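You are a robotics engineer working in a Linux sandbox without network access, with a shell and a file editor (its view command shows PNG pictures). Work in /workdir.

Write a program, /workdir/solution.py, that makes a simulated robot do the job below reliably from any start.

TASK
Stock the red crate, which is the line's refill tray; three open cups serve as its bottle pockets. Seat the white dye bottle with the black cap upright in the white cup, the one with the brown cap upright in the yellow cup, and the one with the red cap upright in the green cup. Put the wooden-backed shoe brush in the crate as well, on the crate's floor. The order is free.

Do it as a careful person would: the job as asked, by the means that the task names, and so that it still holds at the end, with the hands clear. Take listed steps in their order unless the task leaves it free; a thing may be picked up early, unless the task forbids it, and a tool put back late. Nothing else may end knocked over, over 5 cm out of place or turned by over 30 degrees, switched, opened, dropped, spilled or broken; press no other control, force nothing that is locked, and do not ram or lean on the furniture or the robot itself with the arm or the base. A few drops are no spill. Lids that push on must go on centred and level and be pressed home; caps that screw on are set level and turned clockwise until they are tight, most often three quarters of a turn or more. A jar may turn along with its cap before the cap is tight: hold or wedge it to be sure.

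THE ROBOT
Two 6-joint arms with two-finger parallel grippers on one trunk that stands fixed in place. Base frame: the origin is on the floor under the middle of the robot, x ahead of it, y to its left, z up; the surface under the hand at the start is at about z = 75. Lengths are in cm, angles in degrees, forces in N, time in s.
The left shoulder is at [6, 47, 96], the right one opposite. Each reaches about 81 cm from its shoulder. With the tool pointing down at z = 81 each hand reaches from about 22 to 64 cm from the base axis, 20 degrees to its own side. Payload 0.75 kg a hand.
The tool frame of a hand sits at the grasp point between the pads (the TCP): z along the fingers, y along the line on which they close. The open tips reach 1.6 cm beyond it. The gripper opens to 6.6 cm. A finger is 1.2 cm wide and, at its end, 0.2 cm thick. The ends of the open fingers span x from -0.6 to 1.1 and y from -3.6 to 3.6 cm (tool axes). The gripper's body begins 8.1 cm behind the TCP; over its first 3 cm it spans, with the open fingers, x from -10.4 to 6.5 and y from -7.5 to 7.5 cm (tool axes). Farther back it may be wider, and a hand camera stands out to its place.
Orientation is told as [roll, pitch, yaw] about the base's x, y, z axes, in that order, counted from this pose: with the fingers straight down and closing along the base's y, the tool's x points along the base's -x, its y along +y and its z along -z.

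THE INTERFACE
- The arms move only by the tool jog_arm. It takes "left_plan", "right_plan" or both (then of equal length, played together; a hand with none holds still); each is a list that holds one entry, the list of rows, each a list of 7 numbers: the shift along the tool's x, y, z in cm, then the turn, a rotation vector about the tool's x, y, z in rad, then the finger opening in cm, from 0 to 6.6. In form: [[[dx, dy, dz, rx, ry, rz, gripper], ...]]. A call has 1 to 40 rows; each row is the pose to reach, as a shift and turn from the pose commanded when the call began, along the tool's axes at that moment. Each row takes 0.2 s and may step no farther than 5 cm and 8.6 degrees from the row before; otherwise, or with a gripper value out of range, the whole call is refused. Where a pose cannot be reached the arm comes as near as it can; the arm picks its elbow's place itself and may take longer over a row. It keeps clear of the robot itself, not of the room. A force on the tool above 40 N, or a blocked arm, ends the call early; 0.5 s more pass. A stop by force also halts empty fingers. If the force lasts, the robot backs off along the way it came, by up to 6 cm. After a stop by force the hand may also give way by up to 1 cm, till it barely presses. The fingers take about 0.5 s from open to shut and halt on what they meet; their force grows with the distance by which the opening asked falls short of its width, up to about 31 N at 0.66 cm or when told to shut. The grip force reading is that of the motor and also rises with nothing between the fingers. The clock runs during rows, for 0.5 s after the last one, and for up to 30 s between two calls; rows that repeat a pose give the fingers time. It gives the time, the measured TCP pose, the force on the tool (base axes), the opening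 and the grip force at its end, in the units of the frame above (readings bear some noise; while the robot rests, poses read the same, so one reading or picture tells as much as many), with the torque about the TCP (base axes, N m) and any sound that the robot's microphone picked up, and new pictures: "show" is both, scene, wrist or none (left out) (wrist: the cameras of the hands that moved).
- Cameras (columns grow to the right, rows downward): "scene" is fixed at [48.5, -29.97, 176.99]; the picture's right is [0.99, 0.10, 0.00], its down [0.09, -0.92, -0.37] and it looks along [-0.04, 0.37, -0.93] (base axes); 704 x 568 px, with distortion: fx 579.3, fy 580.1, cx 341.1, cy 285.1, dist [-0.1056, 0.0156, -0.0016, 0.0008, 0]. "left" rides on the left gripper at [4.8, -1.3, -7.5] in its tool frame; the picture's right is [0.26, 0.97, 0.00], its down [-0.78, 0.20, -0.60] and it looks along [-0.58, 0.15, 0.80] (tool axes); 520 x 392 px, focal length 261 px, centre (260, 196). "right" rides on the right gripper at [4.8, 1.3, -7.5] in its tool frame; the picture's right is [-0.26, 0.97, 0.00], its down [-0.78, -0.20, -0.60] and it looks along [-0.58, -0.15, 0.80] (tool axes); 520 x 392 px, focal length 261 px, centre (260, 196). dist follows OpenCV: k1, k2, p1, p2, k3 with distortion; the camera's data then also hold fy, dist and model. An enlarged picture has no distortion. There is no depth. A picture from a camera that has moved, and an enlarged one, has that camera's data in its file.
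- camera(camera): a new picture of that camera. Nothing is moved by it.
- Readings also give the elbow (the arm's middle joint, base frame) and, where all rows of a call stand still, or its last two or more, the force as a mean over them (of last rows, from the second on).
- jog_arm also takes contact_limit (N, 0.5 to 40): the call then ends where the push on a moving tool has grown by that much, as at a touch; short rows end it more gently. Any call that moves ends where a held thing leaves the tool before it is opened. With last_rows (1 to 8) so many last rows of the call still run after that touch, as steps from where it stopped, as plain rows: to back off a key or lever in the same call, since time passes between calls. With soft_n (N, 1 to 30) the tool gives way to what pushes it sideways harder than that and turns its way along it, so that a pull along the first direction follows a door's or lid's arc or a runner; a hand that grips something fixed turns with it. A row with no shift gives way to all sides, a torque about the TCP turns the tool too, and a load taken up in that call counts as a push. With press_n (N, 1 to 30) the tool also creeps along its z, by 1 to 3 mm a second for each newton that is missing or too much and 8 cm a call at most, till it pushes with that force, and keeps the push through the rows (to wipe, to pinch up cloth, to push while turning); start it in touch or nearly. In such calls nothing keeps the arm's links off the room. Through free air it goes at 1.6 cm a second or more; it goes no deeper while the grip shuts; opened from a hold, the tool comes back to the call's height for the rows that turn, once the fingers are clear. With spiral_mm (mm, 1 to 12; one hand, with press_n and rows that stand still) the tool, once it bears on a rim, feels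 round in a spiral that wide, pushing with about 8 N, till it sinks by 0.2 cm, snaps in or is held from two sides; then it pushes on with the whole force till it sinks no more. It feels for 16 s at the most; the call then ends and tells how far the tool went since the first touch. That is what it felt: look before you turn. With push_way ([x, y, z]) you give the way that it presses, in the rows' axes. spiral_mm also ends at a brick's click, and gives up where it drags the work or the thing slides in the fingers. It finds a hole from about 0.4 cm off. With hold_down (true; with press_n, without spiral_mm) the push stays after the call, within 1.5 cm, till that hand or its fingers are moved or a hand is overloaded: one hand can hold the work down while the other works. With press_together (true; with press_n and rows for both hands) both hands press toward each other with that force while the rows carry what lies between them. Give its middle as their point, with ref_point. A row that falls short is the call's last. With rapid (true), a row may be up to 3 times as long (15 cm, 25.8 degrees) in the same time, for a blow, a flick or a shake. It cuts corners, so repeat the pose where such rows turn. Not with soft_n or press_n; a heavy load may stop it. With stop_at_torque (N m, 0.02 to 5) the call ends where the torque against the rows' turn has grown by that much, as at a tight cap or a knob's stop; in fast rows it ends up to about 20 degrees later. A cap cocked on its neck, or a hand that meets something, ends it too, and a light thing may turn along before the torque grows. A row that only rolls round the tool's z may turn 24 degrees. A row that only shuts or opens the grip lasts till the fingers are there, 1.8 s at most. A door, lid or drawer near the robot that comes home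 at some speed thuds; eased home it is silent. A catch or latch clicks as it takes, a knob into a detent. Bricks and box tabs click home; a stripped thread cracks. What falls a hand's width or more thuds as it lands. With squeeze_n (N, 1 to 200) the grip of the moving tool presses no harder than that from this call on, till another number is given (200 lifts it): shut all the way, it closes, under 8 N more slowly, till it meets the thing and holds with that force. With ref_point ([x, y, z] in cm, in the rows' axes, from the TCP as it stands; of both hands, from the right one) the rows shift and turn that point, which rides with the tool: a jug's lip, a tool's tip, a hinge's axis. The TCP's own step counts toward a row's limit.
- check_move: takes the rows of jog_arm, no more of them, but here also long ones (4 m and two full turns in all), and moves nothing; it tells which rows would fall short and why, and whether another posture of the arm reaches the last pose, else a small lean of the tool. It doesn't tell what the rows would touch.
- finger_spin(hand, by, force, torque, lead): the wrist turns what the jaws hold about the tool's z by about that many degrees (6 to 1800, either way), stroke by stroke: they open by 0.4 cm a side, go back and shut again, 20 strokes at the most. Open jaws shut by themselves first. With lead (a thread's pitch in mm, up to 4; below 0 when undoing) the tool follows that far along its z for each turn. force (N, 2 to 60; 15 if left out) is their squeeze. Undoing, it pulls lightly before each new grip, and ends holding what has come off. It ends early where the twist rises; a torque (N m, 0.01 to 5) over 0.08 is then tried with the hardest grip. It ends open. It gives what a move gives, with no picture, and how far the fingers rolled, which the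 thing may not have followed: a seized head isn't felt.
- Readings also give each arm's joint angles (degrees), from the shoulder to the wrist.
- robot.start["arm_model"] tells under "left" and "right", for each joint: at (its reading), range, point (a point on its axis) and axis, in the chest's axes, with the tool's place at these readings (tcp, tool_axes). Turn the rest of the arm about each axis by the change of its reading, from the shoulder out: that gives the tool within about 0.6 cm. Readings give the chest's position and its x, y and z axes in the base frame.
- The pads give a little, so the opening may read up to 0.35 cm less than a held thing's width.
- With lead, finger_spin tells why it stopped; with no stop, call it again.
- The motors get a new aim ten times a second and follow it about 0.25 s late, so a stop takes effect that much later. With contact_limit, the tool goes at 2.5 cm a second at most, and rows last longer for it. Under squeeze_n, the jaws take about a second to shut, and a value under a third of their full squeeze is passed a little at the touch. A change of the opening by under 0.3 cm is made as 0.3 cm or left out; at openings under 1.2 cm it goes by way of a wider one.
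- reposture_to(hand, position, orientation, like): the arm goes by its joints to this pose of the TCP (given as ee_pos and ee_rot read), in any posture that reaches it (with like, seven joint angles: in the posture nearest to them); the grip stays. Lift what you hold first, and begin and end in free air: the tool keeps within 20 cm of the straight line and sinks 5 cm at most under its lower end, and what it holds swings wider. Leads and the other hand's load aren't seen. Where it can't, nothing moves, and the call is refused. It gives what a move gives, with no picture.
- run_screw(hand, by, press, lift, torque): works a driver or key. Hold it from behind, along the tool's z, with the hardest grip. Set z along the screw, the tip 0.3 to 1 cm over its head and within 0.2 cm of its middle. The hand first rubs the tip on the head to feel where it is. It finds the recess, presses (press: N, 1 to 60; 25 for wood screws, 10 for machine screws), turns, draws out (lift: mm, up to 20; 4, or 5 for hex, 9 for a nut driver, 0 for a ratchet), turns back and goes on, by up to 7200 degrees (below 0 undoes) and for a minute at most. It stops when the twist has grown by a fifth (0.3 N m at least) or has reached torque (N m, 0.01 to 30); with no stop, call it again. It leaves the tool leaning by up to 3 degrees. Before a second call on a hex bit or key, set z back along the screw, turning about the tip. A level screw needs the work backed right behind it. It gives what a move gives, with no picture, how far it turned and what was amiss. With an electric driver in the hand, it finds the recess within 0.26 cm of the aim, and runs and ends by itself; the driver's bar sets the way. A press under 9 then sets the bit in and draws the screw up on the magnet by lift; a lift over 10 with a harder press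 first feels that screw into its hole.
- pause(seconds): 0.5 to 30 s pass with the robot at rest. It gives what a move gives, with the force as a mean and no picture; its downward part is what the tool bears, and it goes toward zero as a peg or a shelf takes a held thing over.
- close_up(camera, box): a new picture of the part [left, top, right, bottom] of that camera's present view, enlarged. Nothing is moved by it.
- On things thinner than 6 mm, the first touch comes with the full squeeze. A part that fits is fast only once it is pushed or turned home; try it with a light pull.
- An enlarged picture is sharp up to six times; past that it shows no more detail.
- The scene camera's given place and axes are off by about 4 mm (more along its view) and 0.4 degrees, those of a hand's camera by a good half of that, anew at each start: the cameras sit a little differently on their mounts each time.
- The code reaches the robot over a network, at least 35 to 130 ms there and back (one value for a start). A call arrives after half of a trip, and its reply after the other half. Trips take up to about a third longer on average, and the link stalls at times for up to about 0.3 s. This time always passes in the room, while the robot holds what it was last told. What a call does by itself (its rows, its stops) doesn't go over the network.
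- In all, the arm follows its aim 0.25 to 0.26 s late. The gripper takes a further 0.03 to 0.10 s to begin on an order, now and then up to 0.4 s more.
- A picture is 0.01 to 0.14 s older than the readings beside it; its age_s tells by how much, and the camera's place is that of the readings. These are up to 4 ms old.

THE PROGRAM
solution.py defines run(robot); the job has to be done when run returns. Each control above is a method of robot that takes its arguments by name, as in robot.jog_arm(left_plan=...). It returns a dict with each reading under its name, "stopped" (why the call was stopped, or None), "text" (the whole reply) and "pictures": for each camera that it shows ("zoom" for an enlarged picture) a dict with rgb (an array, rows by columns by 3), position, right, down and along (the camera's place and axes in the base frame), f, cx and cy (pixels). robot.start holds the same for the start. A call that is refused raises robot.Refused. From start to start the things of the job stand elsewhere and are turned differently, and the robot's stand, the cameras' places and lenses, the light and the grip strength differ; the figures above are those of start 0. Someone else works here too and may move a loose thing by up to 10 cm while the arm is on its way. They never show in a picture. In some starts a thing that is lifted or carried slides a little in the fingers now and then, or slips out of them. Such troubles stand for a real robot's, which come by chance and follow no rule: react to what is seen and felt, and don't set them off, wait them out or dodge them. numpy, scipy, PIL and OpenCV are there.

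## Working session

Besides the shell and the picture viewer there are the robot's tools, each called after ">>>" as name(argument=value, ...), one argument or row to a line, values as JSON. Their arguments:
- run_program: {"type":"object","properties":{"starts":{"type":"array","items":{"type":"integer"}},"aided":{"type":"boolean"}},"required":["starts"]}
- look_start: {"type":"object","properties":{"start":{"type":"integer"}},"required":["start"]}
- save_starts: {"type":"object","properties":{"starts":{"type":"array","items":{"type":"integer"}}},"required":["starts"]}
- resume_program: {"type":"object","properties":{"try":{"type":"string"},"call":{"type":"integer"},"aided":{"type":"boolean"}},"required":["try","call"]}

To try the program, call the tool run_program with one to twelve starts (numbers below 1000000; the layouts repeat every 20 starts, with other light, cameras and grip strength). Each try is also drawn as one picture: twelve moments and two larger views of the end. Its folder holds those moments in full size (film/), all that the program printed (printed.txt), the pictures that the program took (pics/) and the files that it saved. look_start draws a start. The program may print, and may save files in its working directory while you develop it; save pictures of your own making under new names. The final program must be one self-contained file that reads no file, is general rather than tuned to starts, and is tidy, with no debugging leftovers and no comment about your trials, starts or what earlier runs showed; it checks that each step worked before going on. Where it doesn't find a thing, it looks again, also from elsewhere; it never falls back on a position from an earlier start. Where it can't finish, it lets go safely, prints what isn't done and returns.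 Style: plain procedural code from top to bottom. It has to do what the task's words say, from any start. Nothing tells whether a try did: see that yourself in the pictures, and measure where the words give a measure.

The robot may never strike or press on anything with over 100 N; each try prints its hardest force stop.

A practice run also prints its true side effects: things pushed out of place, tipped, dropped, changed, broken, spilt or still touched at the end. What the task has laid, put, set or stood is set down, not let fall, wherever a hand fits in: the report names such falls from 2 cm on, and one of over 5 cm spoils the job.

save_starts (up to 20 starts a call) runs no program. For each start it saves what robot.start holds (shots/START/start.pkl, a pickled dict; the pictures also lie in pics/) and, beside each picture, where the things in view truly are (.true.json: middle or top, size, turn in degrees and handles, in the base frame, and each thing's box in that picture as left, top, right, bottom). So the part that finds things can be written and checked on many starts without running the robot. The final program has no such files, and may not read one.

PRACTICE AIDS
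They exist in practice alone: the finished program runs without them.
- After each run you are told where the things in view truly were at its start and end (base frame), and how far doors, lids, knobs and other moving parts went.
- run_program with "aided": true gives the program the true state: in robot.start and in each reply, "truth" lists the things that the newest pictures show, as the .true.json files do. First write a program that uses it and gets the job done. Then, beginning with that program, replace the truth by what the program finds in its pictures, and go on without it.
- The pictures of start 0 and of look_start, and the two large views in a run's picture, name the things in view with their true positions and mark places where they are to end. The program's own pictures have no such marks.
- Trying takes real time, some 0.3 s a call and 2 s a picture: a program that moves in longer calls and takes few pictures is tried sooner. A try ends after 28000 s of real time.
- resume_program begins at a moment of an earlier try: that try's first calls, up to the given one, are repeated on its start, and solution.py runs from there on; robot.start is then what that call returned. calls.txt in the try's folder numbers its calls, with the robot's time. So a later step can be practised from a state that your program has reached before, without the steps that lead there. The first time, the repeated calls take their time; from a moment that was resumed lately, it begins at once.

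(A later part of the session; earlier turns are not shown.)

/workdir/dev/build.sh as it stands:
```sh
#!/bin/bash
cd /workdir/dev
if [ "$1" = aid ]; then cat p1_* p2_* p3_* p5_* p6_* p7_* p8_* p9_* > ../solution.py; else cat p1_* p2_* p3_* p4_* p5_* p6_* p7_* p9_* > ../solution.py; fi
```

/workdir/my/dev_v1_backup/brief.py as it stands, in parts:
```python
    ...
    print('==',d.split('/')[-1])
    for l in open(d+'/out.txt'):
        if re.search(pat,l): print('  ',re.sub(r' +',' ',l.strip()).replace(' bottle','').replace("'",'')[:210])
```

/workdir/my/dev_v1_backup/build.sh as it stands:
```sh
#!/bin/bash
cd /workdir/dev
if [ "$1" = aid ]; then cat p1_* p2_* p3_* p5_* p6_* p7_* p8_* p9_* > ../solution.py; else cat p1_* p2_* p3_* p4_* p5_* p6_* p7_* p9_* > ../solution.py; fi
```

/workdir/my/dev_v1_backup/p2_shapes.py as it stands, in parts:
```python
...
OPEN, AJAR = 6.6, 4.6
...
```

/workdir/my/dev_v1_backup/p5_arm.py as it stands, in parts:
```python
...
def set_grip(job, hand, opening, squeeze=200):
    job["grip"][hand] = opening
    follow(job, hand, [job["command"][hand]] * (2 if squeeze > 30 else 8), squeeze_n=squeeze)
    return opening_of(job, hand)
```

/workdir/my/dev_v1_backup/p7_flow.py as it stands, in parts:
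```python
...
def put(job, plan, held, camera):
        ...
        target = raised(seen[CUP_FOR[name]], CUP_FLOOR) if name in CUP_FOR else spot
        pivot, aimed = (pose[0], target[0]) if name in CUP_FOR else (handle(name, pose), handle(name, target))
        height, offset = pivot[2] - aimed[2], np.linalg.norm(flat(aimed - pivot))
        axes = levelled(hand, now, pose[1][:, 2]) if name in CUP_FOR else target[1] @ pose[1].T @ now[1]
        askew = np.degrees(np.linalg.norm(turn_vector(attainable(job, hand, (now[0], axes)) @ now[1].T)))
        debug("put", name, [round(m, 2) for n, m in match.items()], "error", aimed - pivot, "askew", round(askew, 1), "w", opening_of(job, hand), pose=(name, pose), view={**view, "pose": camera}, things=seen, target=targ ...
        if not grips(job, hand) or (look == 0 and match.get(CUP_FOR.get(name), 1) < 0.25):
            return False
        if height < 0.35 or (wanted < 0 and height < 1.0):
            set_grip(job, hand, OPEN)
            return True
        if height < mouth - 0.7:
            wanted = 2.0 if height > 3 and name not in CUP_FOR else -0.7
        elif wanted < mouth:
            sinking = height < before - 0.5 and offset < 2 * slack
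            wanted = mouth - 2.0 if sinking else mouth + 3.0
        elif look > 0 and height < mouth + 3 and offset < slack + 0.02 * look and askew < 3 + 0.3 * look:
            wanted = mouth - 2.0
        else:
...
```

View /workdir/runs/029_start56/film.png

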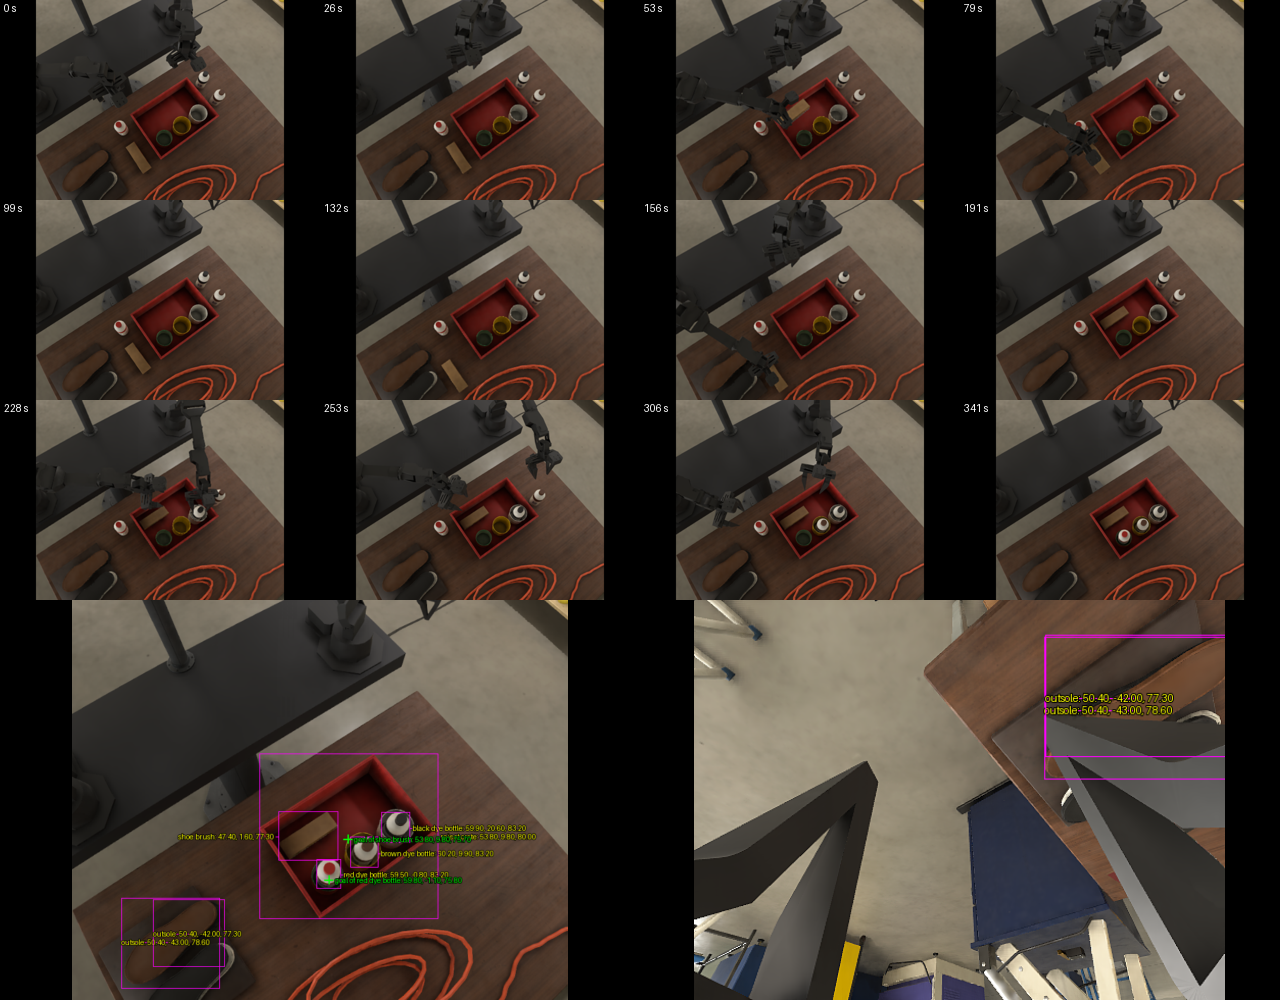

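```bash
cd /workdir; cat dev/sv.py; cat dev/env.py; grep -n "debug(" dev/p*_*.py | cut -c1-220
```

```text
exec(open('/workdir/dev/env.py').read())
a=sys.argv
showviews(a[1],[int(x) for x in a[2].split(',')],'/workdir/my/v.png',int(a[3]) if len(a)>3 else 3,float(a[4]) if len(a)>4 else 1,[int(x) for x in a[5].split(',')] if len(a)>5 else None)
import glob
for f in sorted(glob.glob('/workdir/dev/p[1-7]_*.py'))+['/workdir/dev/tools.py']: exec(open(f).read())
dev/p4_find.py:208:                debug("found", name, round(match, 2), round(angle_between(pose[1][:, 2], UP)), pose=(name, pose))
dev/p4_find.py:241:            debug("found", name, round(match, 2), pose=(name, pose) if pose else None)
dev/p7_flow.py:246:            debug("no plan", name, things[name][0], things[name][1][:, 2])
dev/p7_flow.py:257:    debug("travel", hand, goal[0], bow)
dev/p7_flow.py:286:                debug("DISTURBED", name, round(match, 2), seen[0] - pose[0])
dev/p7_flow.py:311:        debug("take", name, back, "match", round(match, 2), "error", error, pose=(name, pose), view=view)
dev/p7_flow.py:338:    debug("width", width)
dev/p7_flow.py:362:    debug("lifted", name, "match", round(match, 2), "w", opening_of(job, hand), "slid", to_local(now, handle(name, pose)) - handle(name, held), "tilt", round(angle_between(pose[1][:, 2], UP)), pose=(na
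dev/p7_flow.py:392:            debug("register", {n: round(m, 2) for n, m in match.items()}, view=view, things=things)
dev/p7_flow.py:418:        debug("put", name, [round(m, 2) for n, m in match.items()], "error", aimed - pivot, "askew", round(askew, 1), "w", opening_of(job, hand), pose=(name, pose), view={**view, "pose": camera}, thing
dev/p7_flow.py:453:        debug("set down", name, height, tool_pose(job, hand)[0] - tool[0])
dev/p7_flow.py:466:        debug("let go", name, spot and spot[0])
dev/p7_flow.py:476:    debug("plan", name, plan["hold"], round(plan["cost"], 2), hand, to_polar(hand, plan["tool"]), plan["spot"] and (plan["spot"][0], round(heading(plan["spot"][1][:, 0]))))
dev/p7_flow.py:509:            debug("MISSING", missing)
dev/p8_aid.py:7:        if n in job["things"] and np.linalg.norm(p[0] - job["things"][n][0]) > 1: debug("CHANGED", n, job["things"][n][0], p[0], "tilt", angle_between(p[1][:, 2], UP))
dev/p9_debug.py:31:            if r.get("stopped"): debug("STOP", r["stopped"][:110])
dev/p9_debug.py:32:            if "out of reach" in r.get("text", ""): debug("SHORT", re.search("out of reach.*", r["text"]).group()[45:170])
dev/p9_debug.py:34:                if "sound" in key or "heard" in key: debug("SOUND", key, r[key])
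dev/p9_debug.py:37:def debug(*a, pose=None, view=None, things=None, target=None):
```

```bash
cd /workdir; cat dev/tools.py; python3 dev/sv.py runs/029_start56 8,9,11,13,27,31 3 1
```

```text
import pickle, sys, json, glob, os
sys.path.insert(0,'/workdir/dev')
from mont import mont
np.set_printoptions(precision=2, suppress=True, linewidth=200)
_s=open('/workdir/dev/p9_debug.py').read(); exec(_s[_s.index('NAMES='):_s.index('DBG =')])
def debug(*a,**k): pass
def load(run):
    r,_,s=str(run).partition("/")
    return pickle.load(open(glob.glob(f"/workdir/runs/{int(r):03d}_start{s or chr(42)}")[0]+"/log.pkl","rb"))
def draw(view,things,names=None,scale=1,gamma=0.8):
    im=(255*(np.clip(view['rgb'][:,:,::-1],0,255)/255)**gamma).astype(np.uint8)
    im=cv2.resize(im,None,fx=scale,fy=scale,interpolation=cv2.INTER_CUBIC)
    for n in names or things:
        e=outline(view,n,things[n],screens_of(things,but=[n]))
        if len(e[0])==0: continue
        g,w=find_edges(view,e,2.0)
        for u,ok in zip(project(view,e[0]),(w>0.4)&(np.abs(g)<2)):
            cv2.circle(im,tuple(np.round(((u+0.5)*scale-0.5)*16).astype(int).tolist()),16,(0,255,0) if ok else (255,0,255),-1,cv2.LINE_AA,4)
    return im
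def getview(D,k):
    v=D['views'][k]; c=D['calls'][v['n']]
    view=make_view(list(c[2]['pictures'].values())[0]); view['read']=view['pose']; view['pose']=v['pose']; view['screens']=v['screens']
    cam=c[1].get('camera')
    if cam in HANDS:
        st=D['calls'][0][2]; job={'reading':st}
        mount=compose(inverse(tool_pose(job,cam)),make_view(st['pictures'][cam])['pose'])
        last=[x[2] for x in D['calls'][:v['n']+1] if cam+'_gripper_width' in x[2]][-1]
        view['tool']=compose(view['read'],inverse(mount)); view['opening']=last[cam+'_gripper_width']
        blind_out(view,view['tool'],view['opening'])
    return view,v
def showviews(run,ks,out,cols=3,scale=1,crop=None):
    D=load(run); ims=[]
    for k in ks:
        view,v=getview(D,k); im=draw(view,v['things'],[n for n in v['things'] if n==v['name'] or n in CUPS or n=='crate'],scale)
        m=cv2.resize(np.isnan(view['log'][:,:,0]).astype(np.uint8),im.shape[1::-1],interpolation=cv2.INTER_NEAREST)
        cv2.drawContours(im,cv2.findContours(m,cv2.RETR_LIST,cv2.CHAIN_APPROX_SIMPLE)[0],-1,(255,255,0),1)
        if crop: im=im[int(crop[1]*scale):int(crop[3]*scale),int(crop[0]*scale):int(crop[2]*scale)].copy()
        cv2.putText(im,f'v{k}',(3,14),0,0.5,(0,255,255),1); ims.append(im)
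    while len(ims)%cols: ims.append(ims[0]*0)
    cv2.imwrite(out,np.vstack([np.hstack(ims[i:i+cols]) for i in range(0,len(ims),cols)]))Traceback (most recent call last):
  File "/workdir/dev/sv.py", line 3, in <module>
    showviews(a[1],[int(x) for x in a[2].split(',')],'/workdir/my/v.png',int(a[3]) if len(a)>3 else 3,float(a[4]) if len(a)>4 else 1,[int(x) for x in a[5].split(',')] if len(a)>5 else None)
    ~~~~~~~~~^^^^^^^^^^^^^^^^^^^^^^^^^^^^^^^^^^^^^^^^^^^^^^^^^^^^^^^^^^^^^^^^^^^^^^^^^^^^^^^^^^^^^^^^^^^^^^^^^^^^^^^^^^^^^^^^^^^^^^^^^^^^^^^^^^^^^^^^^^^^^^^^^^^^^^^^^^^^^^^^^^^^^^^^^^^^^^^^
  File "<string>", line 32, in showviews
  File "<string>", line 9, in load
ValueError: invalid literal for int() with base 10: 'runs'
```

```bash
cd /workdir; for d in runs/0{1,2}*_start*; do [ -f $d/out.txt ] && grep -H "put brush" $d/out.txt | tail -1 | sed 's/runs\///; s/\/out.txt//; s/  */ /g' | cut -c1-170; done | tail -120
```

```text
010_start0:33 50s put brush {'brush': 1.0} error [-0.19 -0.22 -0.17] askew 4.0 F [11.3, 8.8, 14.1] | off [-0.11 0.52 0.07] ax [ 2.4 -3.2] v11
010_start13:29 49s put brush {'brush': 0.97} error [-0. -0.36 0.1 ] askew 3.5 F [6.3, 8.8, 8.7] | off [ 0.2 0.56 -0.4 ] ax [ 3. -1.7] v9
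013_start0:348 587s put brush [0.6] error [-0.28 -0.12 -0.47] askew 1.0 w 5.13 | off [0.24 0.4 0.37] ax [ 0.6 -0.7] v119
013_start13:46 66s put brush [0.88] error [ -0.36 -0.46 -10.8 ] askew 9.8 w 5.12 | off [ 0.55 0.59 -0.2 ] ax [ 7.8 -5.9] v19
013_start7:30 56s put brush [1.0] error [-0.17 -0.19 -0.06] askew 1.3 w 5.13 | off [-0.26 0.36 -0.04] ax [ 0.4 -1. ] v11
014_start1:55 117s put brush [0.83] error [-0.29 -0.23 -0.13] askew 0.8 w 5.12 | off [0. 0.8 0. ] ax [ 0.7 -0.4] v17
014_start13:32 59s put brush [0.9] error [-0.09 -0.41 -0.08] askew 0.3 w 5.12 | off [-0. 0.4 -0.1] ax [ 3.6 -2.7] v12
014_start16:32 56s put brush [0.92] error [-0.28 -0.41 -0.55] askew 0.8 w 5.13 | off [ 0.1 -0. 0.5] ax [ 0.6 -0.5] v12
014_start2:31 55s put brush [1.0] error [-0.23 -0.16 -0.08] askew 0.6 w 5.13 | off [ 0.5 0.2 -0. ] ax [ 0.5 -0.3] v11
014_start4:26 53s put brush [1.0] error [-0.09 -0.17 -0.13] askew 0.5 w 5.12 | off [-0.1 0.2 0. ] ax [ 0.5 -0.2] v9
014_start9:28 49s put brush [0.86] error [-0.14 -0.36 -0.01] askew 0.8 w 5.11 | off [-0.6 -0.1 0. ] ax [ 0.6 -0.5] v10
017_start7:58 288s put brush [1.0] error [-0.05 -0.1 0.01] askew 0.3 w 5.09 | off [-0.3 0.1 -0. ] ax [0.1 0. ] v16
018_start9:234 494s put brush [0.93] error [-0.7 -0.64 -0.99] askew 1.9 w 3.74 | off [-1.4 -0. 0.9] ax [ 0.3 -1.5] v70
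019_start20:37 58s put brush [0.95] error [-0.14 -0.13 0.15] askew 0.3 w 5.13 | off [-0.4 -0.3 -0.2] ax [ 0.2 -0.2] v14
019_start23:27 54s put brush [1.0] error [-0.08 0.02 0.12] askew 0.4 w 5.13 | off [-0.1 -0. -0.2] ax [ 0.3 -0.2] v9
019_start25:110 204s put brush [0.81] error [ 0.02 -0.12 -0.02] askew 0.4 w 5.11 | off [-0.2 -0.3 -0.1] ax [ 0.4 -0. ] v38
019_start26:29 54s put brush [1.0] error [-0.08 -0.05 0.22] askew 0.2 w 5.13 | off [-0.1 -0.2 -0.2] ax [-0.2 0.1] v10
019_start28:40 94s put brush [1.0] error [-0.07 0.02 0.26] askew 0.3 w 5.12 | off [ 0. 0.9 -0.3] ax [ 0. -0.2] v12
019_start30:30 61s put brush [0.48] error [ 0.04 -0.13 0.44] askew 0.4 w 5.14 | off [-0.5 -1.7 -0.4] ax [0. 0.3] v10
019_start31:78 175s put brush [1.0] error [-0.05 -0.17 0.16] askew 0.3 w 5.13 | off [ 0.2 0.4 -0.3] ax [ 0.2 -0.2] v19
019_start32:32 60s put brush [1.0] error [-0.06 -0.11 -0.01] askew 0.3 w 4.96 | off [0.2 0.1 0. ] ax [0.1 0. ] v11
020_start13:26 181s put brush [1.0] error [-0.15 -0.23 0.21] askew 1.0 w 5.4 | off [ 0.5 -0.1 -0.2] ax [-0.9 -0.2] v9
021_start23:56 110s put brush [0.74] error [-0.29 -0.19 -0.14] askew 0.5 w 5.13 | off [ 0.1 -0.4 0. ] ax [ 0.4 -0.2] v14
021_start26:61 109s put brush [0.96] error [-0.23 -0.24 0.05] askew 0.6 w 5.13 | off [-0.3 0. -0.2] ax [ 0.4 -0.5] v17
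022_start30:51 108s put brush [0.71] error [-0.14 -0.21 0.53] askew 0.4 w 5.14 | off [ 0.2 0.5 -1.3] ax [ 0.3 -0.1] v12
023_start23:29 54s put brush [1.0] error [-0.1 -0.15 0.29] askew 0.5 w 5.13 | off [ 0.1 0. -0.3] ax [ 0.4 -0.3] v10
023_start26:31 55s put brush [1.0] error [-0.1 -0.3 0.07] askew 0.2 w 5.13 | off [-0.1 -0.1 -0.2] ax [ 0.1 -0.2] v11
023_start30:30 60s put brush [0.51] error [-0.05 -0.11 0.46] askew 0.2 w 5.14 | off [-0.5 -1.9 -0.6] ax [ 0.1 -0.1] v10
023_start32:30 58s put brush [1.0] error [-0.1 -0.3 -0.1] askew 1.0 w 4.96 | off [0.2 0.3 0.1] ax [ 0.6 -0.1] v10
024_start23:27 54s put brush [1.0] error [-0.1 -0.03 0.27] askew 0.4 w 5.13 | off [ 0.1 -0. -0.3] ax [ 0.4 -0. ] v9
024_start26:43 92s put brush [0.9] error [-0.18 -0.3 -0.07] askew 0.5 w 5.13 | off [-0.1 -0.4 -0. ] ax [ 0.3 -0.3] v13
024_start27:32 60s put brush [1.0] error [ 0.03 -0.17 0.12] askew 0.3 w 5.15 | off [ 0.4 0.5 -0.1] ax [0. 0.2] v11
024_start32:30 60s put brush [1.0] error [-0.12 -0.21 0.09] askew 0.8 w 5.07 | off [ 0.4 0.4 -0.1] ax [ 0.6 -0.5] v10
025_start23:29 58s put brush [1.0] error [-0.11 -0.09 0.16] askew 0.3 w 5.13 | off [-0. -0.1 -0.2] ax [ 0.2 -0.2] v10
025_start26:40 86s put brush [0.96] error [-0.23 -0.22 -0.1 ] askew 0.5 w 5.15 | off [-0.2 -0.2 -0.2] ax [ 0.4 -0.3] v12
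025_start27:32 60s put brush [1.0] error [-0.05 -0.14 0.57] askew 0.3 w 5.02 | off [ 0.8 0.3 -0.6] ax [-0.2 0.1] v11
026_start23:27 57s put brush [1.0] error [ 0. -0.14 0.2 ] askew 0.6 w 5.13 | off [ 0.1 0.1 -0.2] ax [ 0.6 -0.3] v9
026_start26:35 57s put brush [1.0] error [-0.14 -0.26 -0.01] askew 0.5 w 5.11 | off [-0.1 -0.2 -0.2] ax [ 0.3 -0.4] v13
026_start31:31 54s put brush [0.79] error [-0.25 -0.18 -0.06] askew 0.4 w 5.13 | off [ 0.3 0.2 -0. ] ax [ 0.4 -0.1] v11
027_start23:27 57s put brush [1.0] error [-0.05 -0.15 0.23] askew 0.7 w 5.13 | off [ 0. -0.1 -0.2] ax [ 0.6 -0.2] v9
027_start31:31 55s put brush [0.72] error [-0.25 -0.29 -0.05] askew 0.6 w 5.13 | off [0.4 0.2 0. ] ax [0.6 0.1] v11
029_start41:30 58s put brush [0.92] error [-0.12 -0.15 -0.1 ] askew 0.7 w 5.14 | off [-0.6 0.1 0.1] ax [ 0.6 -0.1] v10
029_start48:30 59s put brush [1.0] error [-0.14 -0.28 -0.25] askew 0.7 w 5.15 | off [0.7 0. 0.2] ax [ 0.5 -0.4] v10
029_start54:27 53s put brush [0.97] error [ 0.11 -0.36 0.12] askew 0.6 w 5.12 | off [ 0.6 0.8 -0.2] ax [0.6 0. ] v9
029_start56:97 176s put brush [0.87] error [ 0.05 -0.21 0.47] askew 0.4 w 5.13 | off [-0.1 -0.2 -0.7] ax [ 0.2 -0.3] v32
```

```bash
cd /workdir; python3 dev/sv.py 29/56 8,9,11,13,27,31 3 1
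```

```text
(no output)
```

View /workdir/my/v.png

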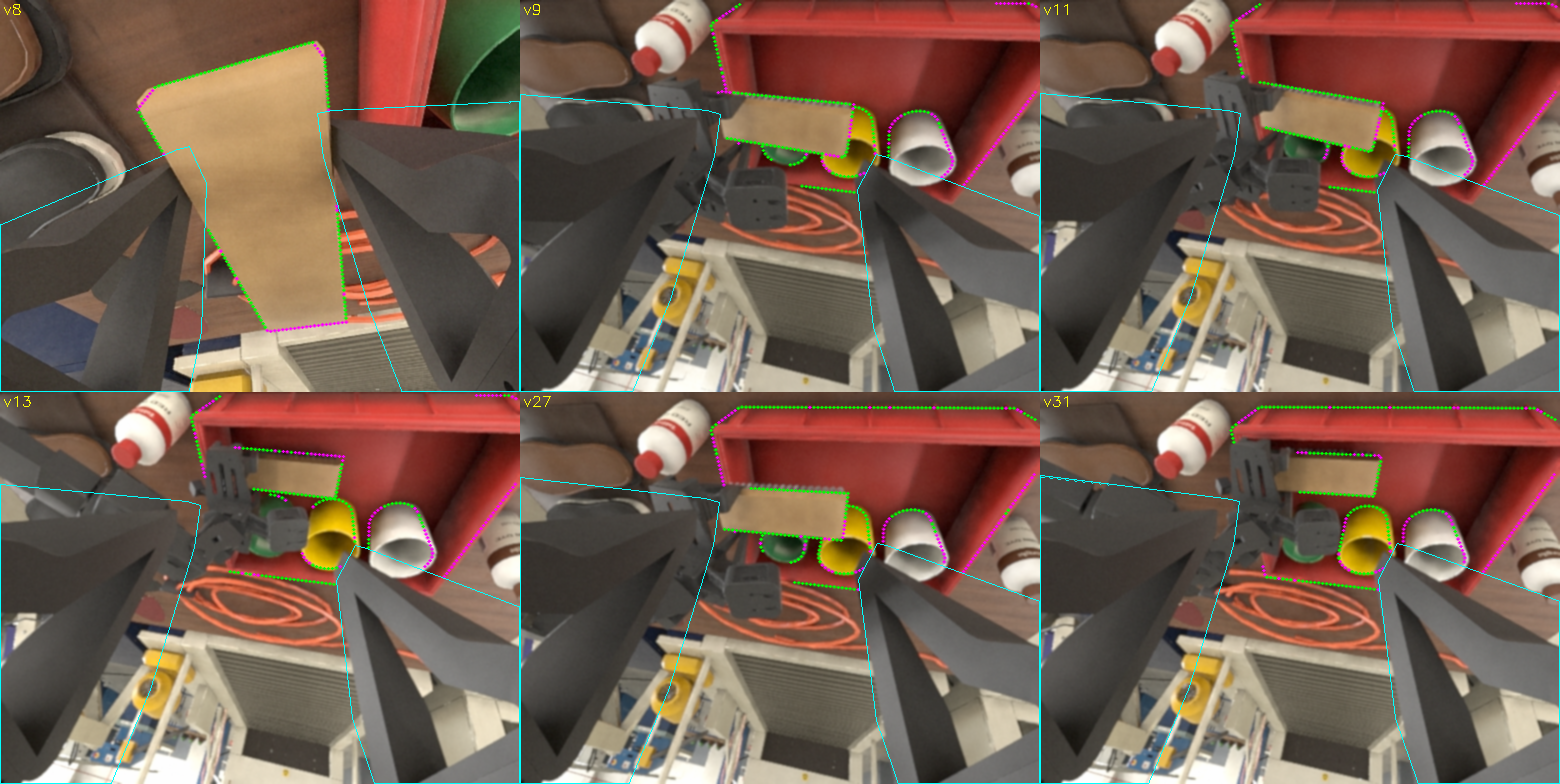

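```bash
cd /workdir/runs/028_start48; ls pics | grep png | wc -l; awk '{printf "%s:%s:%s ", $1,$2,substr($4,1,3)}' calls.txt | fold -w 220; echo; ls pics | grep png | tr '\n' ' ' | fold -w 220; cat /workdir/dev/mont.py
```

```text
108
1:6.0:jog 2:11.0:jog 3:11.1:cam 4:16.5:che 5:24.9:jog 6:25.0:cam 7:28.5:jog 8:28.6:cam 9:30.8:jog 10:30.8:cam 11:32.5:jog 12:32.5:cam 13:33.8:jog 14:33.9:cam 15:34.9:jog 16:35.0:cam 17:36.7:jog 18:39.7:jog 19:39.7:cam 20
:48.4:jog 21:50.5:jog 22:50.6:cam 23:52.2:jog 24:52.3:cam 25:54.1:jog 26:54.2:cam 27:56.2:jog 28:56.2:cam 29:57.6:jog 30:57.7:cam 31:58.9:jog 32:61.9:jog 33:70.5:jog 34:71.6:jog 35:79.0:jog 36:79.0:cam 37:82.3:che 38:88.
6:jog 39:88.6:cam 40:93.3:jog 41:93.4:cam 42:94.9:jog 43:95.0:cam 44:96.4:jog 45:96.5:cam 46:97.7:jog 47:97.8:cam 48:98.8:jog 49:98.9:cam 50:100.1:jog 51:103.3:jog 52:103.3:cam 53:106.6:jog 54:106.6:cam 55:108.5:jog 56:1
08.5:cam 57:109.8:jog 58:109.8:cam 59:110.9:jog 60:110.9:cam 61:112.4:jog 62:112.5:cam 63:114.9:jog 64:114.9:cam 65:116.2:jog 66:118.1:jog 67:122.8:jog 68:128.2:jog 69:128.2:cam 70:131.2:che 71:138.0:jog 72:138.1:cam 73:
142.2:jog 74:142.2:cam 75:143.7:jog 76:143.8:cam 77:145.3:jog 78:145.3:cam 79:146.6:jog 80:146.6:cam 81:147.7:jog 82:147.7:cam 83:149.0:jog 84:152.2:jog 85:152.3:cam 86:158.2:jog 87:158.3:cam 88:160.0:jog 89:160.0:cam 90
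:161.9:jog 91:161.9:cam 92:164.4:jog 93:164.5:cam 94:165.7:jog 95:167.7:jog 96:173.2:jog 97:178.8:jog 98:178.9:cam 99:182.2:che 100:188.5:jog 101:188.5:cam 102:192.4:jog 103:192.5:cam 104:194.0:jog 105:194.1:cam 106:195.
7:jog 107:195.8:cam 108:197.2:jog 109:197.3:cam 110:198.7:jog 111:201.4:jog 112:202.8:jog 113:206.3:jog 114:212.2:jog 115:212.2:cam 116:215.3:che 117:215.4:che 118:215.6:che 119:224.0:jog 120:224.0:cam 121:226.3:jog 122:
226.4:cam 123:228.0:jog 124:228.1:cam 125:229.3:jog 126:231.9:jog 127:240.1:jog 128:240.2:cam 129:243.4:che 130:243.5:che 131:243.6:che 132:251.9:jog 133:252.0:cam 134:254.2:jog 135:254.3:cam 136:256.0:jog 137:256.0:cam 
138:257.3:jog 139:260.0:jog 140:268.2:jog 141:268.3:cam 142:271.4:che 143:278.2:jog 144:280.2:jog 145:280.2:cam 146:281.9:jog 147:282.0:cam 148:283.0:jog 149:286.0:jog 150:293.1:jog 151:293.1:cam 152:296.1:che 153:302.9:
jog 154:302.9:cam 155:305.2:jog 156:305.2:cam 157:306.9:jog 158:306.9:cam 159:308.2:jog 160:310.9:jog 161:318.0:jog 162:318.0:cam 163:322.3:che 164:328.9:jog 165:328.9:cam 166:331.2:jog 167:331.2:cam 168:332.9:jog 169:33
2.9:cam 170:334.4:jog 171:334.5:cam 172:335.5:jog 173:335.6:cam 174:336.8:jog 175:340.0:jog 176:340.1:cam 177:346.9:jog 178:349.7:jog 179:351.7:jog 180:353.0:jog 181:354.2:jog 182:357.0:jog 183:360.6:jog 184:360.6:cam 18
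5:364.8:che 186:368.6:jog 187:370.5:jog 188:370.6:cam 189:372.1:jog 190:372.1:cam 191:373.6:jog 192:373.6:cam 193:374.7:jog 194:374.7:cam 195:376.7:jog 196:377.9:jog 197:380.6:jog 198:384.4:jog 199:384.5:cam 200:388.4:ch
e 201:392.1:jog 202:392.2:cam 203:394.4:jog 204:394.5:cam 205:396.1:jog 206:396.2:cam 207:397.4:jog 208:397.5:cam 209:398.6:jog 210:398.6:cam 211:400.4:jog 212:403.5:jog 213:403.6:cam 214:406.6:jog 215:409.6:jog 216:411.
4:jog 217:412.7:jog 218:413.9:jog 219:416.7:jog 220:421.4:jog 221:421.5:cam 222:425.5:che 223:430.5:jog 224:430.5:cam 225:432.8:jog 226:432.8:cam 227:434.5:jog 228:434.6:cam 229:435.8:jog 230:435.9:cam 231:436.9:jog 232:
437.0:cam 233:438.8:jog 234:441.9:jog 235:442.0:cam 236:445.3:jog 237:448.3:jog 238:450.0:jog 239:451.4:jog 240:452.4:jog 241:455.1:jog 242:459.1:jog 243:459.2:cam 244:462.5:che 245:466.9:jog 246:468.9:jog 247:468.9:cam 
248:470.6:jog 249:470.6:cam 250:472.1:jog 251:472.1:cam 252:475.8:jog 253:478.7:jog 254:483.7:jog 255:485.2:jog 256:485.2:cam 257:488.9:jog 258:491.9:jog 259:493.7:jog 260:495.0:jog 261:496.2:jog 262:498.2:jog 263:502.8:
jog 264:502.9:cam 265:506.3:che 266:512.6:jog 267:512.7:cam 268:516.4:jog 269:516.5:cam 270:518.0:jog 271:518.0:cam 272:519.5:jog 273:519.5:cam 274:520.8:jog 275:520.8:cam 276:521.9:jog 277:521.9:cam 278:523.2:jog 279:52
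6.4:jog 280:526.4:cam 281:529.5:jog 282:529.5:cam 283:531.6:jog 284:531.6:cam 285:532.9:jog 286:533.0:cam 287:534.6:jog 288:534.7:cam 289:536.9:jog 290:537.0:cam 291:538.2:jog 292:540.2:jog 293:544.4:jog 294:550.2:jog 29
5:550.2:cam 
000_left.png 000_right.png 000_scene.png 004_scene.png 009_left.png 011_scene.png 013_right.png 015_right.png 018_right.png 020_right.png 024_right.png 028_left.png 030_left.png 033_left.png 035_left.png 037_left.png 046
_scene.png 050_right.png 052_scene.png 054_left.png 056_left.png 058_left.png 061_left.png 064_left.png 067_right.png 069_right.png 071_right.png 073_right.png 076_right.png 078_right.png 084_scene.png 088_right.png 090_
scene.png 092_left.png 094_left.png 096_left.png 098_left.png 102_left.png 104_right.png 106_right.png 109_right.png 111_right.png 117_scene.png 121_left.png 123_scene.png 125_right.png 127_right.png 129_right.png 136_sc
ene.png 142_scene.png 144_right.png 146_right.png 151_scene.png 156_scene.png 158_right.png 160_right.png 165_scene.png 169_right.png 171_right.png 176_scene.png 179_scene.png 181_right.png 183_right.png 187_scene.png 19
0_scene.png 192_right.png 194_right.png 196_right.png 198_right.png 201_right.png 210_scene.png 214_right.png 216_right.png 218_right.png 220_right.png 226_scene.png 229_scene.png 231_right.png 233_right.png 235_right.pn
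g 237_right.png 240_right.png 249_scene.png 252_scene.png 254_right.png 256_right.png 258_right.png 260_right.png 263_right.png 272_scene.png 276_right.png 278_right.png 280_right.png 286_right.png 294_scene.png 297_left
.png 299_scene.png 301_right.png 303_right.png 305_right.png 307_right.png 310_right.png 312_left.png 314_left.png 316_left.png 318_left.png 320_left.png 326_scene.png import sys,cv2,numpy as np
def mont(ims,cols,out,w=None):
    ims=[cv2.imread(i) if isinstance(i,str) else i for i in ims]
    if w: ims=[cv2.resize(i,(w,int(i.shape[0]*w/i.shape[1])),interpolation=cv2.INTER_AREA if w<i.shape[1] else cv2.INTER_CUBIC) for i in ims]
    H=max(i.shape[0] for i in ims);W=max(i.shape[1] for i in ims)
    rows=(len(ims)+cols-1)//cols
    M=np.zeros((rows*H,cols*W,3),np.uint8)
    for k,i in enumerate(ims): M[k//cols*H:k//cols*H+i.shape[0],k%cols*W:k%cols*W+i.shape[1]]=i
    cv2.imwrite(out,M)
if __name__=='__main__':
    mont(sys.argv[4:],int(sys.argv[2]),sys.argv[1],int(sys.argv[3]) or None)
```

```bash
cd /workdir/runs/028_start48/pics; python3 /workdir/dev/mont.py /workdir/my/v.png 4 390 123_scene.png 125_right.png 127_right.png 129_right.png 136_scene.png 144_right.png 146_right.png 151_scene.png 160_right.png 171_right.png 183_right.png 198_right.png
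```

```text
(no output)
```

View /workdir/my/v.png

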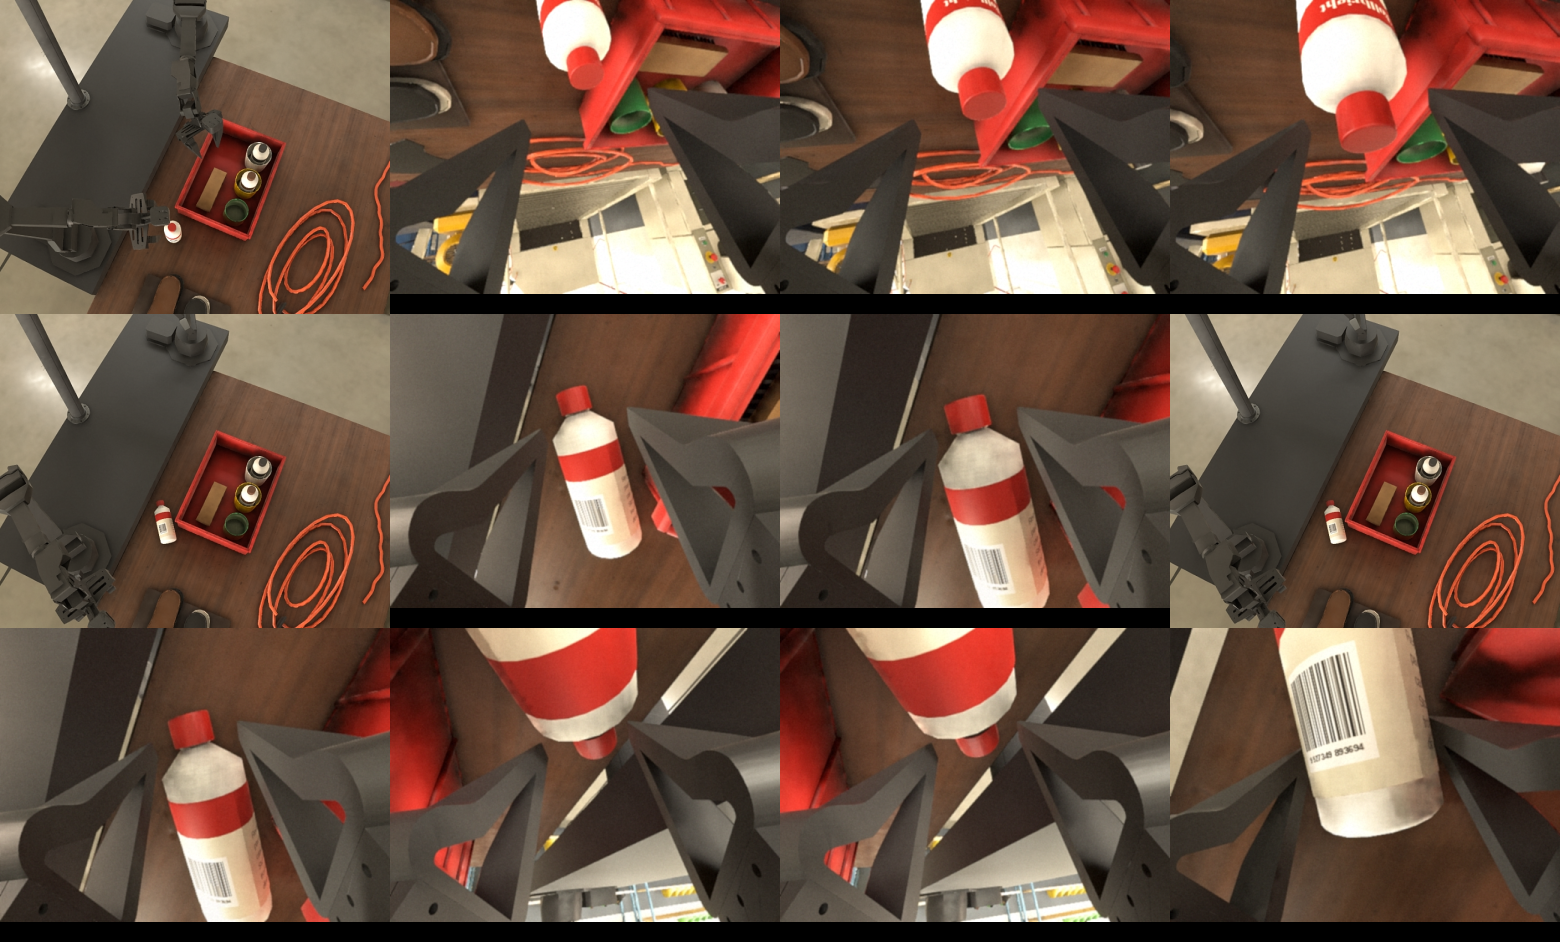

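```bash
cd /workdir; python3 - <<'E'
p='dev/p7_flow.py'; s=open(p).read()
old='''        if height < 0.35 or (wanted < 0 and height < 1.0):
            set_grip(job, hand, OPEN)
'''
new='''        # One camera can overrate the height, so a thing that stops sinking just above its place is down too.
        stuck = height < 2.8 and before - height < (before - wanted) / 2
        if height < 0.35 or (wanted < 0 and (height < 1.0 or stuck)):
            set_grip(job, hand, OPEN)
'''
assert s.count(old)==1; open(p,'w').write(s.replace(old,new))
E
python3 - <<'E'
# how much of an asked last descent is really made, in all logs so far
import glob,re,numpy as np
for d in sorted(glob.glob('/workdir/runs/0[12]*_start*/out.txt')):
    if int(d.split('/')[3][:3])<19: continue
    prev=None
    for l in open(d):
        m=re.search(r'put (brush|\w+ bottle) \[.*?\] error \[(.*?)\].*off \[(.*?)\]',l)
        if not m:
            if 'STOP' not in l: prev=None
            continue
        h=-float(m[2].split()[2]); off=float(m[3].split()[2])
        if prev is not None and prev[1]<0 and h>=1.0: print(d.split('/')[3],l.split()[0],m[1],'before %.2f now %.2f true %.2f share %.2f'%(prev[0],h,h-off,(prev[0]-h)/(prev[0]+0.7)))
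        mouth={'brush':9.6,'black bottle':8.7,'brown bottle':8.65,'red bottle':7.7}[m[1]]
        prev=(h, (2 if (h>3 and m[1]=='brush') else -0.7) if h<mouth-0.7 else 9)
E
bash dev/build.sh
```

```text
019_start23 89 brown bottle before 7.21 now 1.80 true 1.80 share 0.68
019_start26 60 black bottle before 6.84 now 2.21 true 2.31 share 0.61
019_start26 89 brown bottle before 7.87 now 2.60 true 2.60 share 0.61
023_start26 112 black bottle before 6.87 now 2.14 true 2.14 share 0.62
025_start23 154 brown bottle before 7.19 now 1.64 true 1.94 share 0.70
029_start56 37 brush before 2.24 now 1.92 true 0.02 share 0.11
029_start56 40 brush before 1.92 now 1.23 true 0.03 share 0.26
```

>>> resume_program(
  try="028_start48",
  call=114,
  aided=true,
)

```text
start 48: the program ran to its end; ended at 541 s after 184 calls; force stops 0; side effects: none; picture: runs/030_start48/film.png
truly, at the start (base frame, cm): black dye bottle middle [36.0, 21.0, 82.4], turned -90.0 degrees; mix cup top [50.0, 6.0, 75.8], turned -90.0 degrees; brown dye bottle middle [49.0, 21.0, 82.4], turned -90.0 degrees; mixed cup top [50.0, -5.0, 75.8], turned -90.0 degrees; red dye bottle middle [33.0, -31.0, 82.4], turned -90.0 degrees; dirty cup top [50.0, -16.0, 75.8], turned -90.0 degrees; shoe brush middle [50.0, -32.0, 76.9], turned 0.0 degrees; reject crate middle [44.0, -5.0, 80.0], turned -90.0 degrees; black dye bottle cap middle [36.0, 21.0, 89.2], turned -90.0 degrees; red dye bottle cap middle [33.0, -31.0, 89.2], turned -90.0 degrees; brown dye bottle cap middle [49.0, 21.0, 89.2], turned -90.0 degrees; used glue cup middle [50.0, -16.0, 79.4], turned -90.0 degrees; mixing cup middle [50.0, 6.0, 79.9], turned -90.0 degrees; batch cup middle [50.0, -5.0, 79.9], turned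 -90.0 degrees
truly, at the end (base frame, cm): black dye bottle middle [50.3, 6.0, 83.2], turned -91.0 degrees; mix cup top [50.0, 6.0, 75.8], turned -90.0 degrees; brown dye bottle middle [50.2, -5.1, 83.2], turned -107.0 degrees; red dye bottle middle [50.7, -16.1, 83.2], turned 7.0 degrees; dirty cup top [50.0, -16.0, 75.8], turned -90.0 degrees; shoe brush middle [39.1, -11.2, 77.3], turned -92.0 degrees; reject crate middle [44.0, -5.0, 80.0], turned -90.0 degrees; outsole middle [40.3, -58.0, 78.6], turned -86.0 degrees; outsole middle [40.3, -57.0, 77.3], turned -90.0 degrees; pattern board middle [46.0, -61.0, 75.8], turned -88.0 degrees; outsole middle [52.3, -60.9, 78.6], turned -79.0 degrees; outsole middle [52.3, -60.0, 77.3], turned -82.0 degrees
Done: the three bottles stand in their cups and the brush lies in the crate.
```

```bash
cd /workdir; cp my/final_v1.py solution.py; grep -vE "found (crate|white|yellow|green|brush|black|brown)|travel" runs/030_start48/out.txt | sed 's/  */ /g; s/ bottle//' | cut -c1-190 | head -120
```

```text
1 0s found red 1.0 90 | off [ 9.7 -12.1 -0. ] ax [-0. -0.]
4 0s plan red hinge 3.93 right [ 58.68 32.87 78.68 -7.65 18.53 -112.91] None
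8 227s take red 3.0 match 0.81 error [ 0.43 -0.97 7.79] | off [ 0.4 -0.3 -0.2] ax [-0.3 -0.2] v0
10 229s take red 0.2 match 0.86 error [ 0.05 -0.47 3.73] | off [ 0.5 -0.2 0.4] ax [-5. -3.8] v1
11 230s SHORT n: row 3 (row 3: the arm would meet the robot's body; short by 1.1 cm and 2.0 degrees)
14 241s found red 1.0 90 | off [ 9.7 -12.1 -0. ] ax [-0. -0.]
17 241s plan red hinge 3.93 right [ 58.68 32.87 78.68 -7.65 18.53 -112.91] None
21 255s take red 3.0 match 0.81 error [ 0.47 -0.92 7.63] | off [ 0.4 -0.3 -0.2] ax [-0.1 -0.1] v2
23 257s take red 0.2 match 0.81 error [-0.15 -0.51 3.92] | off [ 0.5 -0.2 0.4] ax [-5.1 -3.8] v3
24 258s SHORT n: row 3 (row 3: the arm would meet the robot's body; short by 0.8 cm and 1.0 degrees)
27 269s found red 1.0 90 | off [ 9.6 -12.1 -0. ] ax [-0. -0.]
28 269s plan red hinge 4.17 right [58.54 33.06 78.68 -7.69 18.52 66.98] None
31 281s take red 3.0 match 0.97 error [0.07 1.17 8.6 ] | off [ 0.4 -0.4 -0.2] ax [-2.9 -2.2] v4
33 283s take red 0.2 match 0.85 error [-0.43 0.2 2.68] | off [0.2 0. 0.2] ax [-3.5 -2.6] v5
34 284s SHORT n: row 2 (row 2: the arm would meet the robot's body; short by 0.3 cm and 0.0 degrees)
37 294s found red 1.0 90 | off [ 9.6 -12. -0. ] ax [-0. -0.]
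38 294s plan red hinge 4.19 right [58.59 32.95 78.68 -7.64 18.54 67.11] None
42 306s take red 3.0 match 0.95 error [0.02 1.35 8.05] | off [ 0.4 -0.2 -0.2] ax [-2.7 -2.1] v6
44 308s take red 0.2 match 0.89 error [-0.33 -0.17 3.07] | off [0.2 0. 0.2] ax [-3.6 -2.7] v7
45 309s SHORT n: row 2 (row 2: the arm would meet the robot's body; short by 0.3 cm and 0.0 degrees)
48 319s found red 1.0 90 | off [ 9.7 -12. -0. ] ax [-0. -0.]
49 319s plan red body 2.52 right [ 37.95 30.64 78.05 -0.33 30. -90.66] (array([ 55.49, -32.63, 77.79]), 7)
53 332s take red 3.0 match 0.93 error [-0.44 -1.86 8.5 ] | off [-0.6 -1.3 -1.1] ax [0.6 0.5] v8
55 334s take red 0.2 match 0.94 error [ 0.91 -0.06 3.28] | off [-1. -0.7 -0.9] ax [-0.3 -0.2] v9
57 335s take red 0 match 0.9 error [0.54 0.15 0.25] | off [-1. -0.3 -0.8] ax [-1. -0.8] v10
59 336s take red 0 match 0.92 error [ 0.11 0.26 -0.15] | off [-1. -0.3 -0.8] ax [-1.1 -0.9] v11
60 338s width 5.3
62 342s lifted red match 0.41 w 5.26 slid [-0.4 -0.04 0.31] tilt 89 | off [ 0.2 -1.3 -4.5] ax [28.7 24.4] v12
62 342s let go red [ 55.49 -32.63 77.79]
64 352s set down red 5.0 [ 0.12 -0.18 5.83]
65 354s set down red 1.5 [ 0.06 -0.16 1.74]
66 356s set down red -0.8 [ 0.07 0.02 -0.59]
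70 364s found red 1.0 90 | off [ 0.8 -0.5 -0. ] ax [ 0. -0.]
71 364s plan red body -1.42 right [ 17.33 45.14 78.09 -0. -0. -11.07] (array([ 60.3 , -39.98, 77.79]), -174)
74 373s take red 3.0 match 0.91 error [0.76 0.12 7.84] | off [ 0.2 -0.3 -0.3] ax [-0.2 1.3] v13
76 375s take red 0.2 match 0.82 error [0.43 0.39 2.94] | off [-0.1 0.1 -0.3] ax [-0.1 1.3] v14
78 376s take red 0 match 0.82 error [0.05 0.22 0.42] | off [-0.1 0.4 -0.3] ax [ 0.1 -0.9] v15
80 377s take red 0 match 0.84 error [ 0.02 0.07 -0.18] | off [-0.1 0.4 -0.2] ax [ 0.1 -1. ] v16
81 379s width 5.15
83 382s lifted red match 0.87 w 5.15 slid [-0.1 -0.02 0.38] tilt 90 | off [ 0.2 0.1 -0.5] ax [ 0.2 -1.3] v17
83 382s let go red [ 60.3 -39.98 77.79]
85 387s set down red 5.0 [ 0.33 -0.06 5.23]
86 389s set down red 1.5 [ 0.28 -0.12 1.82]
87 390s set down red -0.8 [ 0.04 -0.1 -0.54]
91 397s found red 1.0 90 | off [ 0.7 -0.4 -0. ] ax [ 0. -0.]
92 397s plan red body -1.47 right [ 6.92 48.45 78.09 -0. -0. -3.73] (array([ 57.94, -30.78, 77.79]), -177)
96 407s take red 3.0 match 0.94 error [1.18 0.28 7.74] | off [14.7 0.7 -0.3] ax [ 0.2 -2.4] v18
98 409s take red 0.2 match 0.78 error [0.16 0.16 2.82] | off [14.5 1.2 -0.2] ax [ 0.1 -1.9] v19
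100 410s take red 0 match 0.84 error [-0.02 0.23 0.45] | off [14.7 1.4 -0.2] ax [-0. 0.6] v20
102 411s take red 0 match 0.85 error [-0.06 0.06 -0.08] | off [14.7 1.5 -0.2] ax [-0. 0.6] v21
103 413s width 5.15
105 416s lifted red match 0.86 w 5.15 slid [-0.06 -0.07 0.26] tilt 90 | off [14.8 1.8 -0.6] ax [ 0. -0.3] v22
105 416s let go red [ 57.94 -30.78 77.79]
107 422s set down red 5.0 [0.33 0.17 6.53]
108 423s set down red 1.5 [ 0.07 -0. 1.35]
109 425s set down red -0.8 [-0.04 -0.12 -0.56]
113 432s found red 1.0 90 | off [ 0.7 -0.4 -0. ] ax [ 0. -0.]
114 432s plan red body -0.96 right [ 19.59 48.43 78.09 -0. -0. -19.45] (array([ 57.95, -38.38, 77.79]), -180)
118 442s take red 3.0 match 0.91 error [ 0.95 -0.06 7.55] | off [ 0.2 -0.3 -0.2] ax [-0. 1.4] v23
120 444s take red 0.2 match 0.8 error [0.23 0.23 3.03] | off [-0.1 0.1 -0.2] ax [-0. 0.8] v24
122 445s take red 0 match 0.9 error [0.19 0.46 0.59] | off [-0. 0.4 -0.2] ax [ 0. -1.5] v25
124 446s take red 0 match 0.9 error [ 0.1 0.13 -0.13] | off [-0. 0.4 -0.2] ax [ 0. -1.5] v26
125 448s width 5.15
127 451s lifted red match 0.87 w 5.15 slid [-0.12 -0.13 0.38] tilt 91 | off [ 0.2 0.2 -0.3] ax [ 0.1 -2.5] v27
127 451s let go red [ 57.95 -38.38 77.79]
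129 456s set down red 5.0 [-0.1 -0.31 7.06]
130 458s set down red 1.5 [-0.42 -0.23 1.17]
131 459s set down red -0.8 [ 0.15 0.01 -0.54]
135 466s found red 1.0 90 | off [ 0.7 -0.3 -0. ] ax [-0. -0.]
136 466s plan red hinge -1.11 right [ 13.31 39.59 78.73 -9.64 -2.66 -15.29] None
139 474s take red 3.0 match 0.89 error [0.8 0.09 7.77] | off [0.4 0.5 0.2] ax [-0.1 -1.6] v28
141 476s take red 0.2 match 0.95 error [0.32 0.58 2.99] | off [0.2 1.2 0.2] ax [-0.1 -1.8] v29
143 477s take red 0 match 0.85 error [-0.08 0.26 0.03] | off [0.1 1.5 0.2] ax [-0.1 -1.6] v30
144 482s width 2.65
146 488s STOP stopped in row 8 (right hand): the held thing left the tool; the commanded pose is now the measured one
150 494s found red 0.98 0 | off [ 0.7 -0.3 0. ] ax [-0. -0.]
151 494s plan red cap -0.5 right [ 15.33 35.59 89.97 -30. -0. -0. ] (array([ 50.79, -16.15, 75.8 ]), 0)
153 503s register {'crate': 0.53, 'white cup': 0.97, 'yellow cup': 0.98, 'green cup': 0.96} v31
157 508s take red 3.0 match 1.0 error [0.78 0.43 7.43] | off [ 0.2 -0.9 -0.1] ax [-4. 0.3] v32
159 510s take red 0.2 match 0.99 error [0.06 0.62 3.04] | off [ 0.1 -0.4 -0.2] ax [-3.8 0.2] v33
161 511s take red 0 match 1.0 error [-0.35 0.14 0.04] | off [-0.1 -0.1 -0.2] ax [-3.4 0.4] v34
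163 512s take red 0 match 1.0 error [-0.05 -0.15 0.03] | off [-0. -0.1 -0.2] ax [-3.2 0.4] v35
164 514s width 2.65
166 517s lifted red match 0.97 w 2.61 slid [0.01 0.25 0.06] tilt 3 | off [ 0.4 -0.8 -0.4] ax [-4.2 0.2] v36
168 520s put red [0.93, 0.97] error [ 0.26 0.24 -15.52] askew 5.3 w 2.61 | off [0.6 0.3 0.3] ax [-0.4 -1.1] v37
170 522s put red [0.96, 0.98] error [ -0.59 -0.24 -10.49] askew 1.8 w 2.61 | off [0.6 0.3 0.4] ax [-0.6 -1.4] v38
172 524s put red [1.0, 0.97] error [ 0.03 -0.02 -9.42] askew 0.8 w 2.61 | off [0.7 0.2 0.4] ax [-1.1 -2. ] v39
174 525s put red [0.97, 0.96] error [ 0.09 -0.06 -6.05] askew 0.4 w 2.61 | off [0.6 0.5 0.5] ax [-0. -1.9] v40
176 528s put red [0.94, 1.0] error [-0.53 -0.43 -0.77] askew 1.6 w 2.61 | off [0.8 0.8 0.8] ax [ 0.8 -3. ] v41
181 541s found red 1.0 0 | off [ 0.9 -0.2 0. ] ax [ 0. -0.]
```

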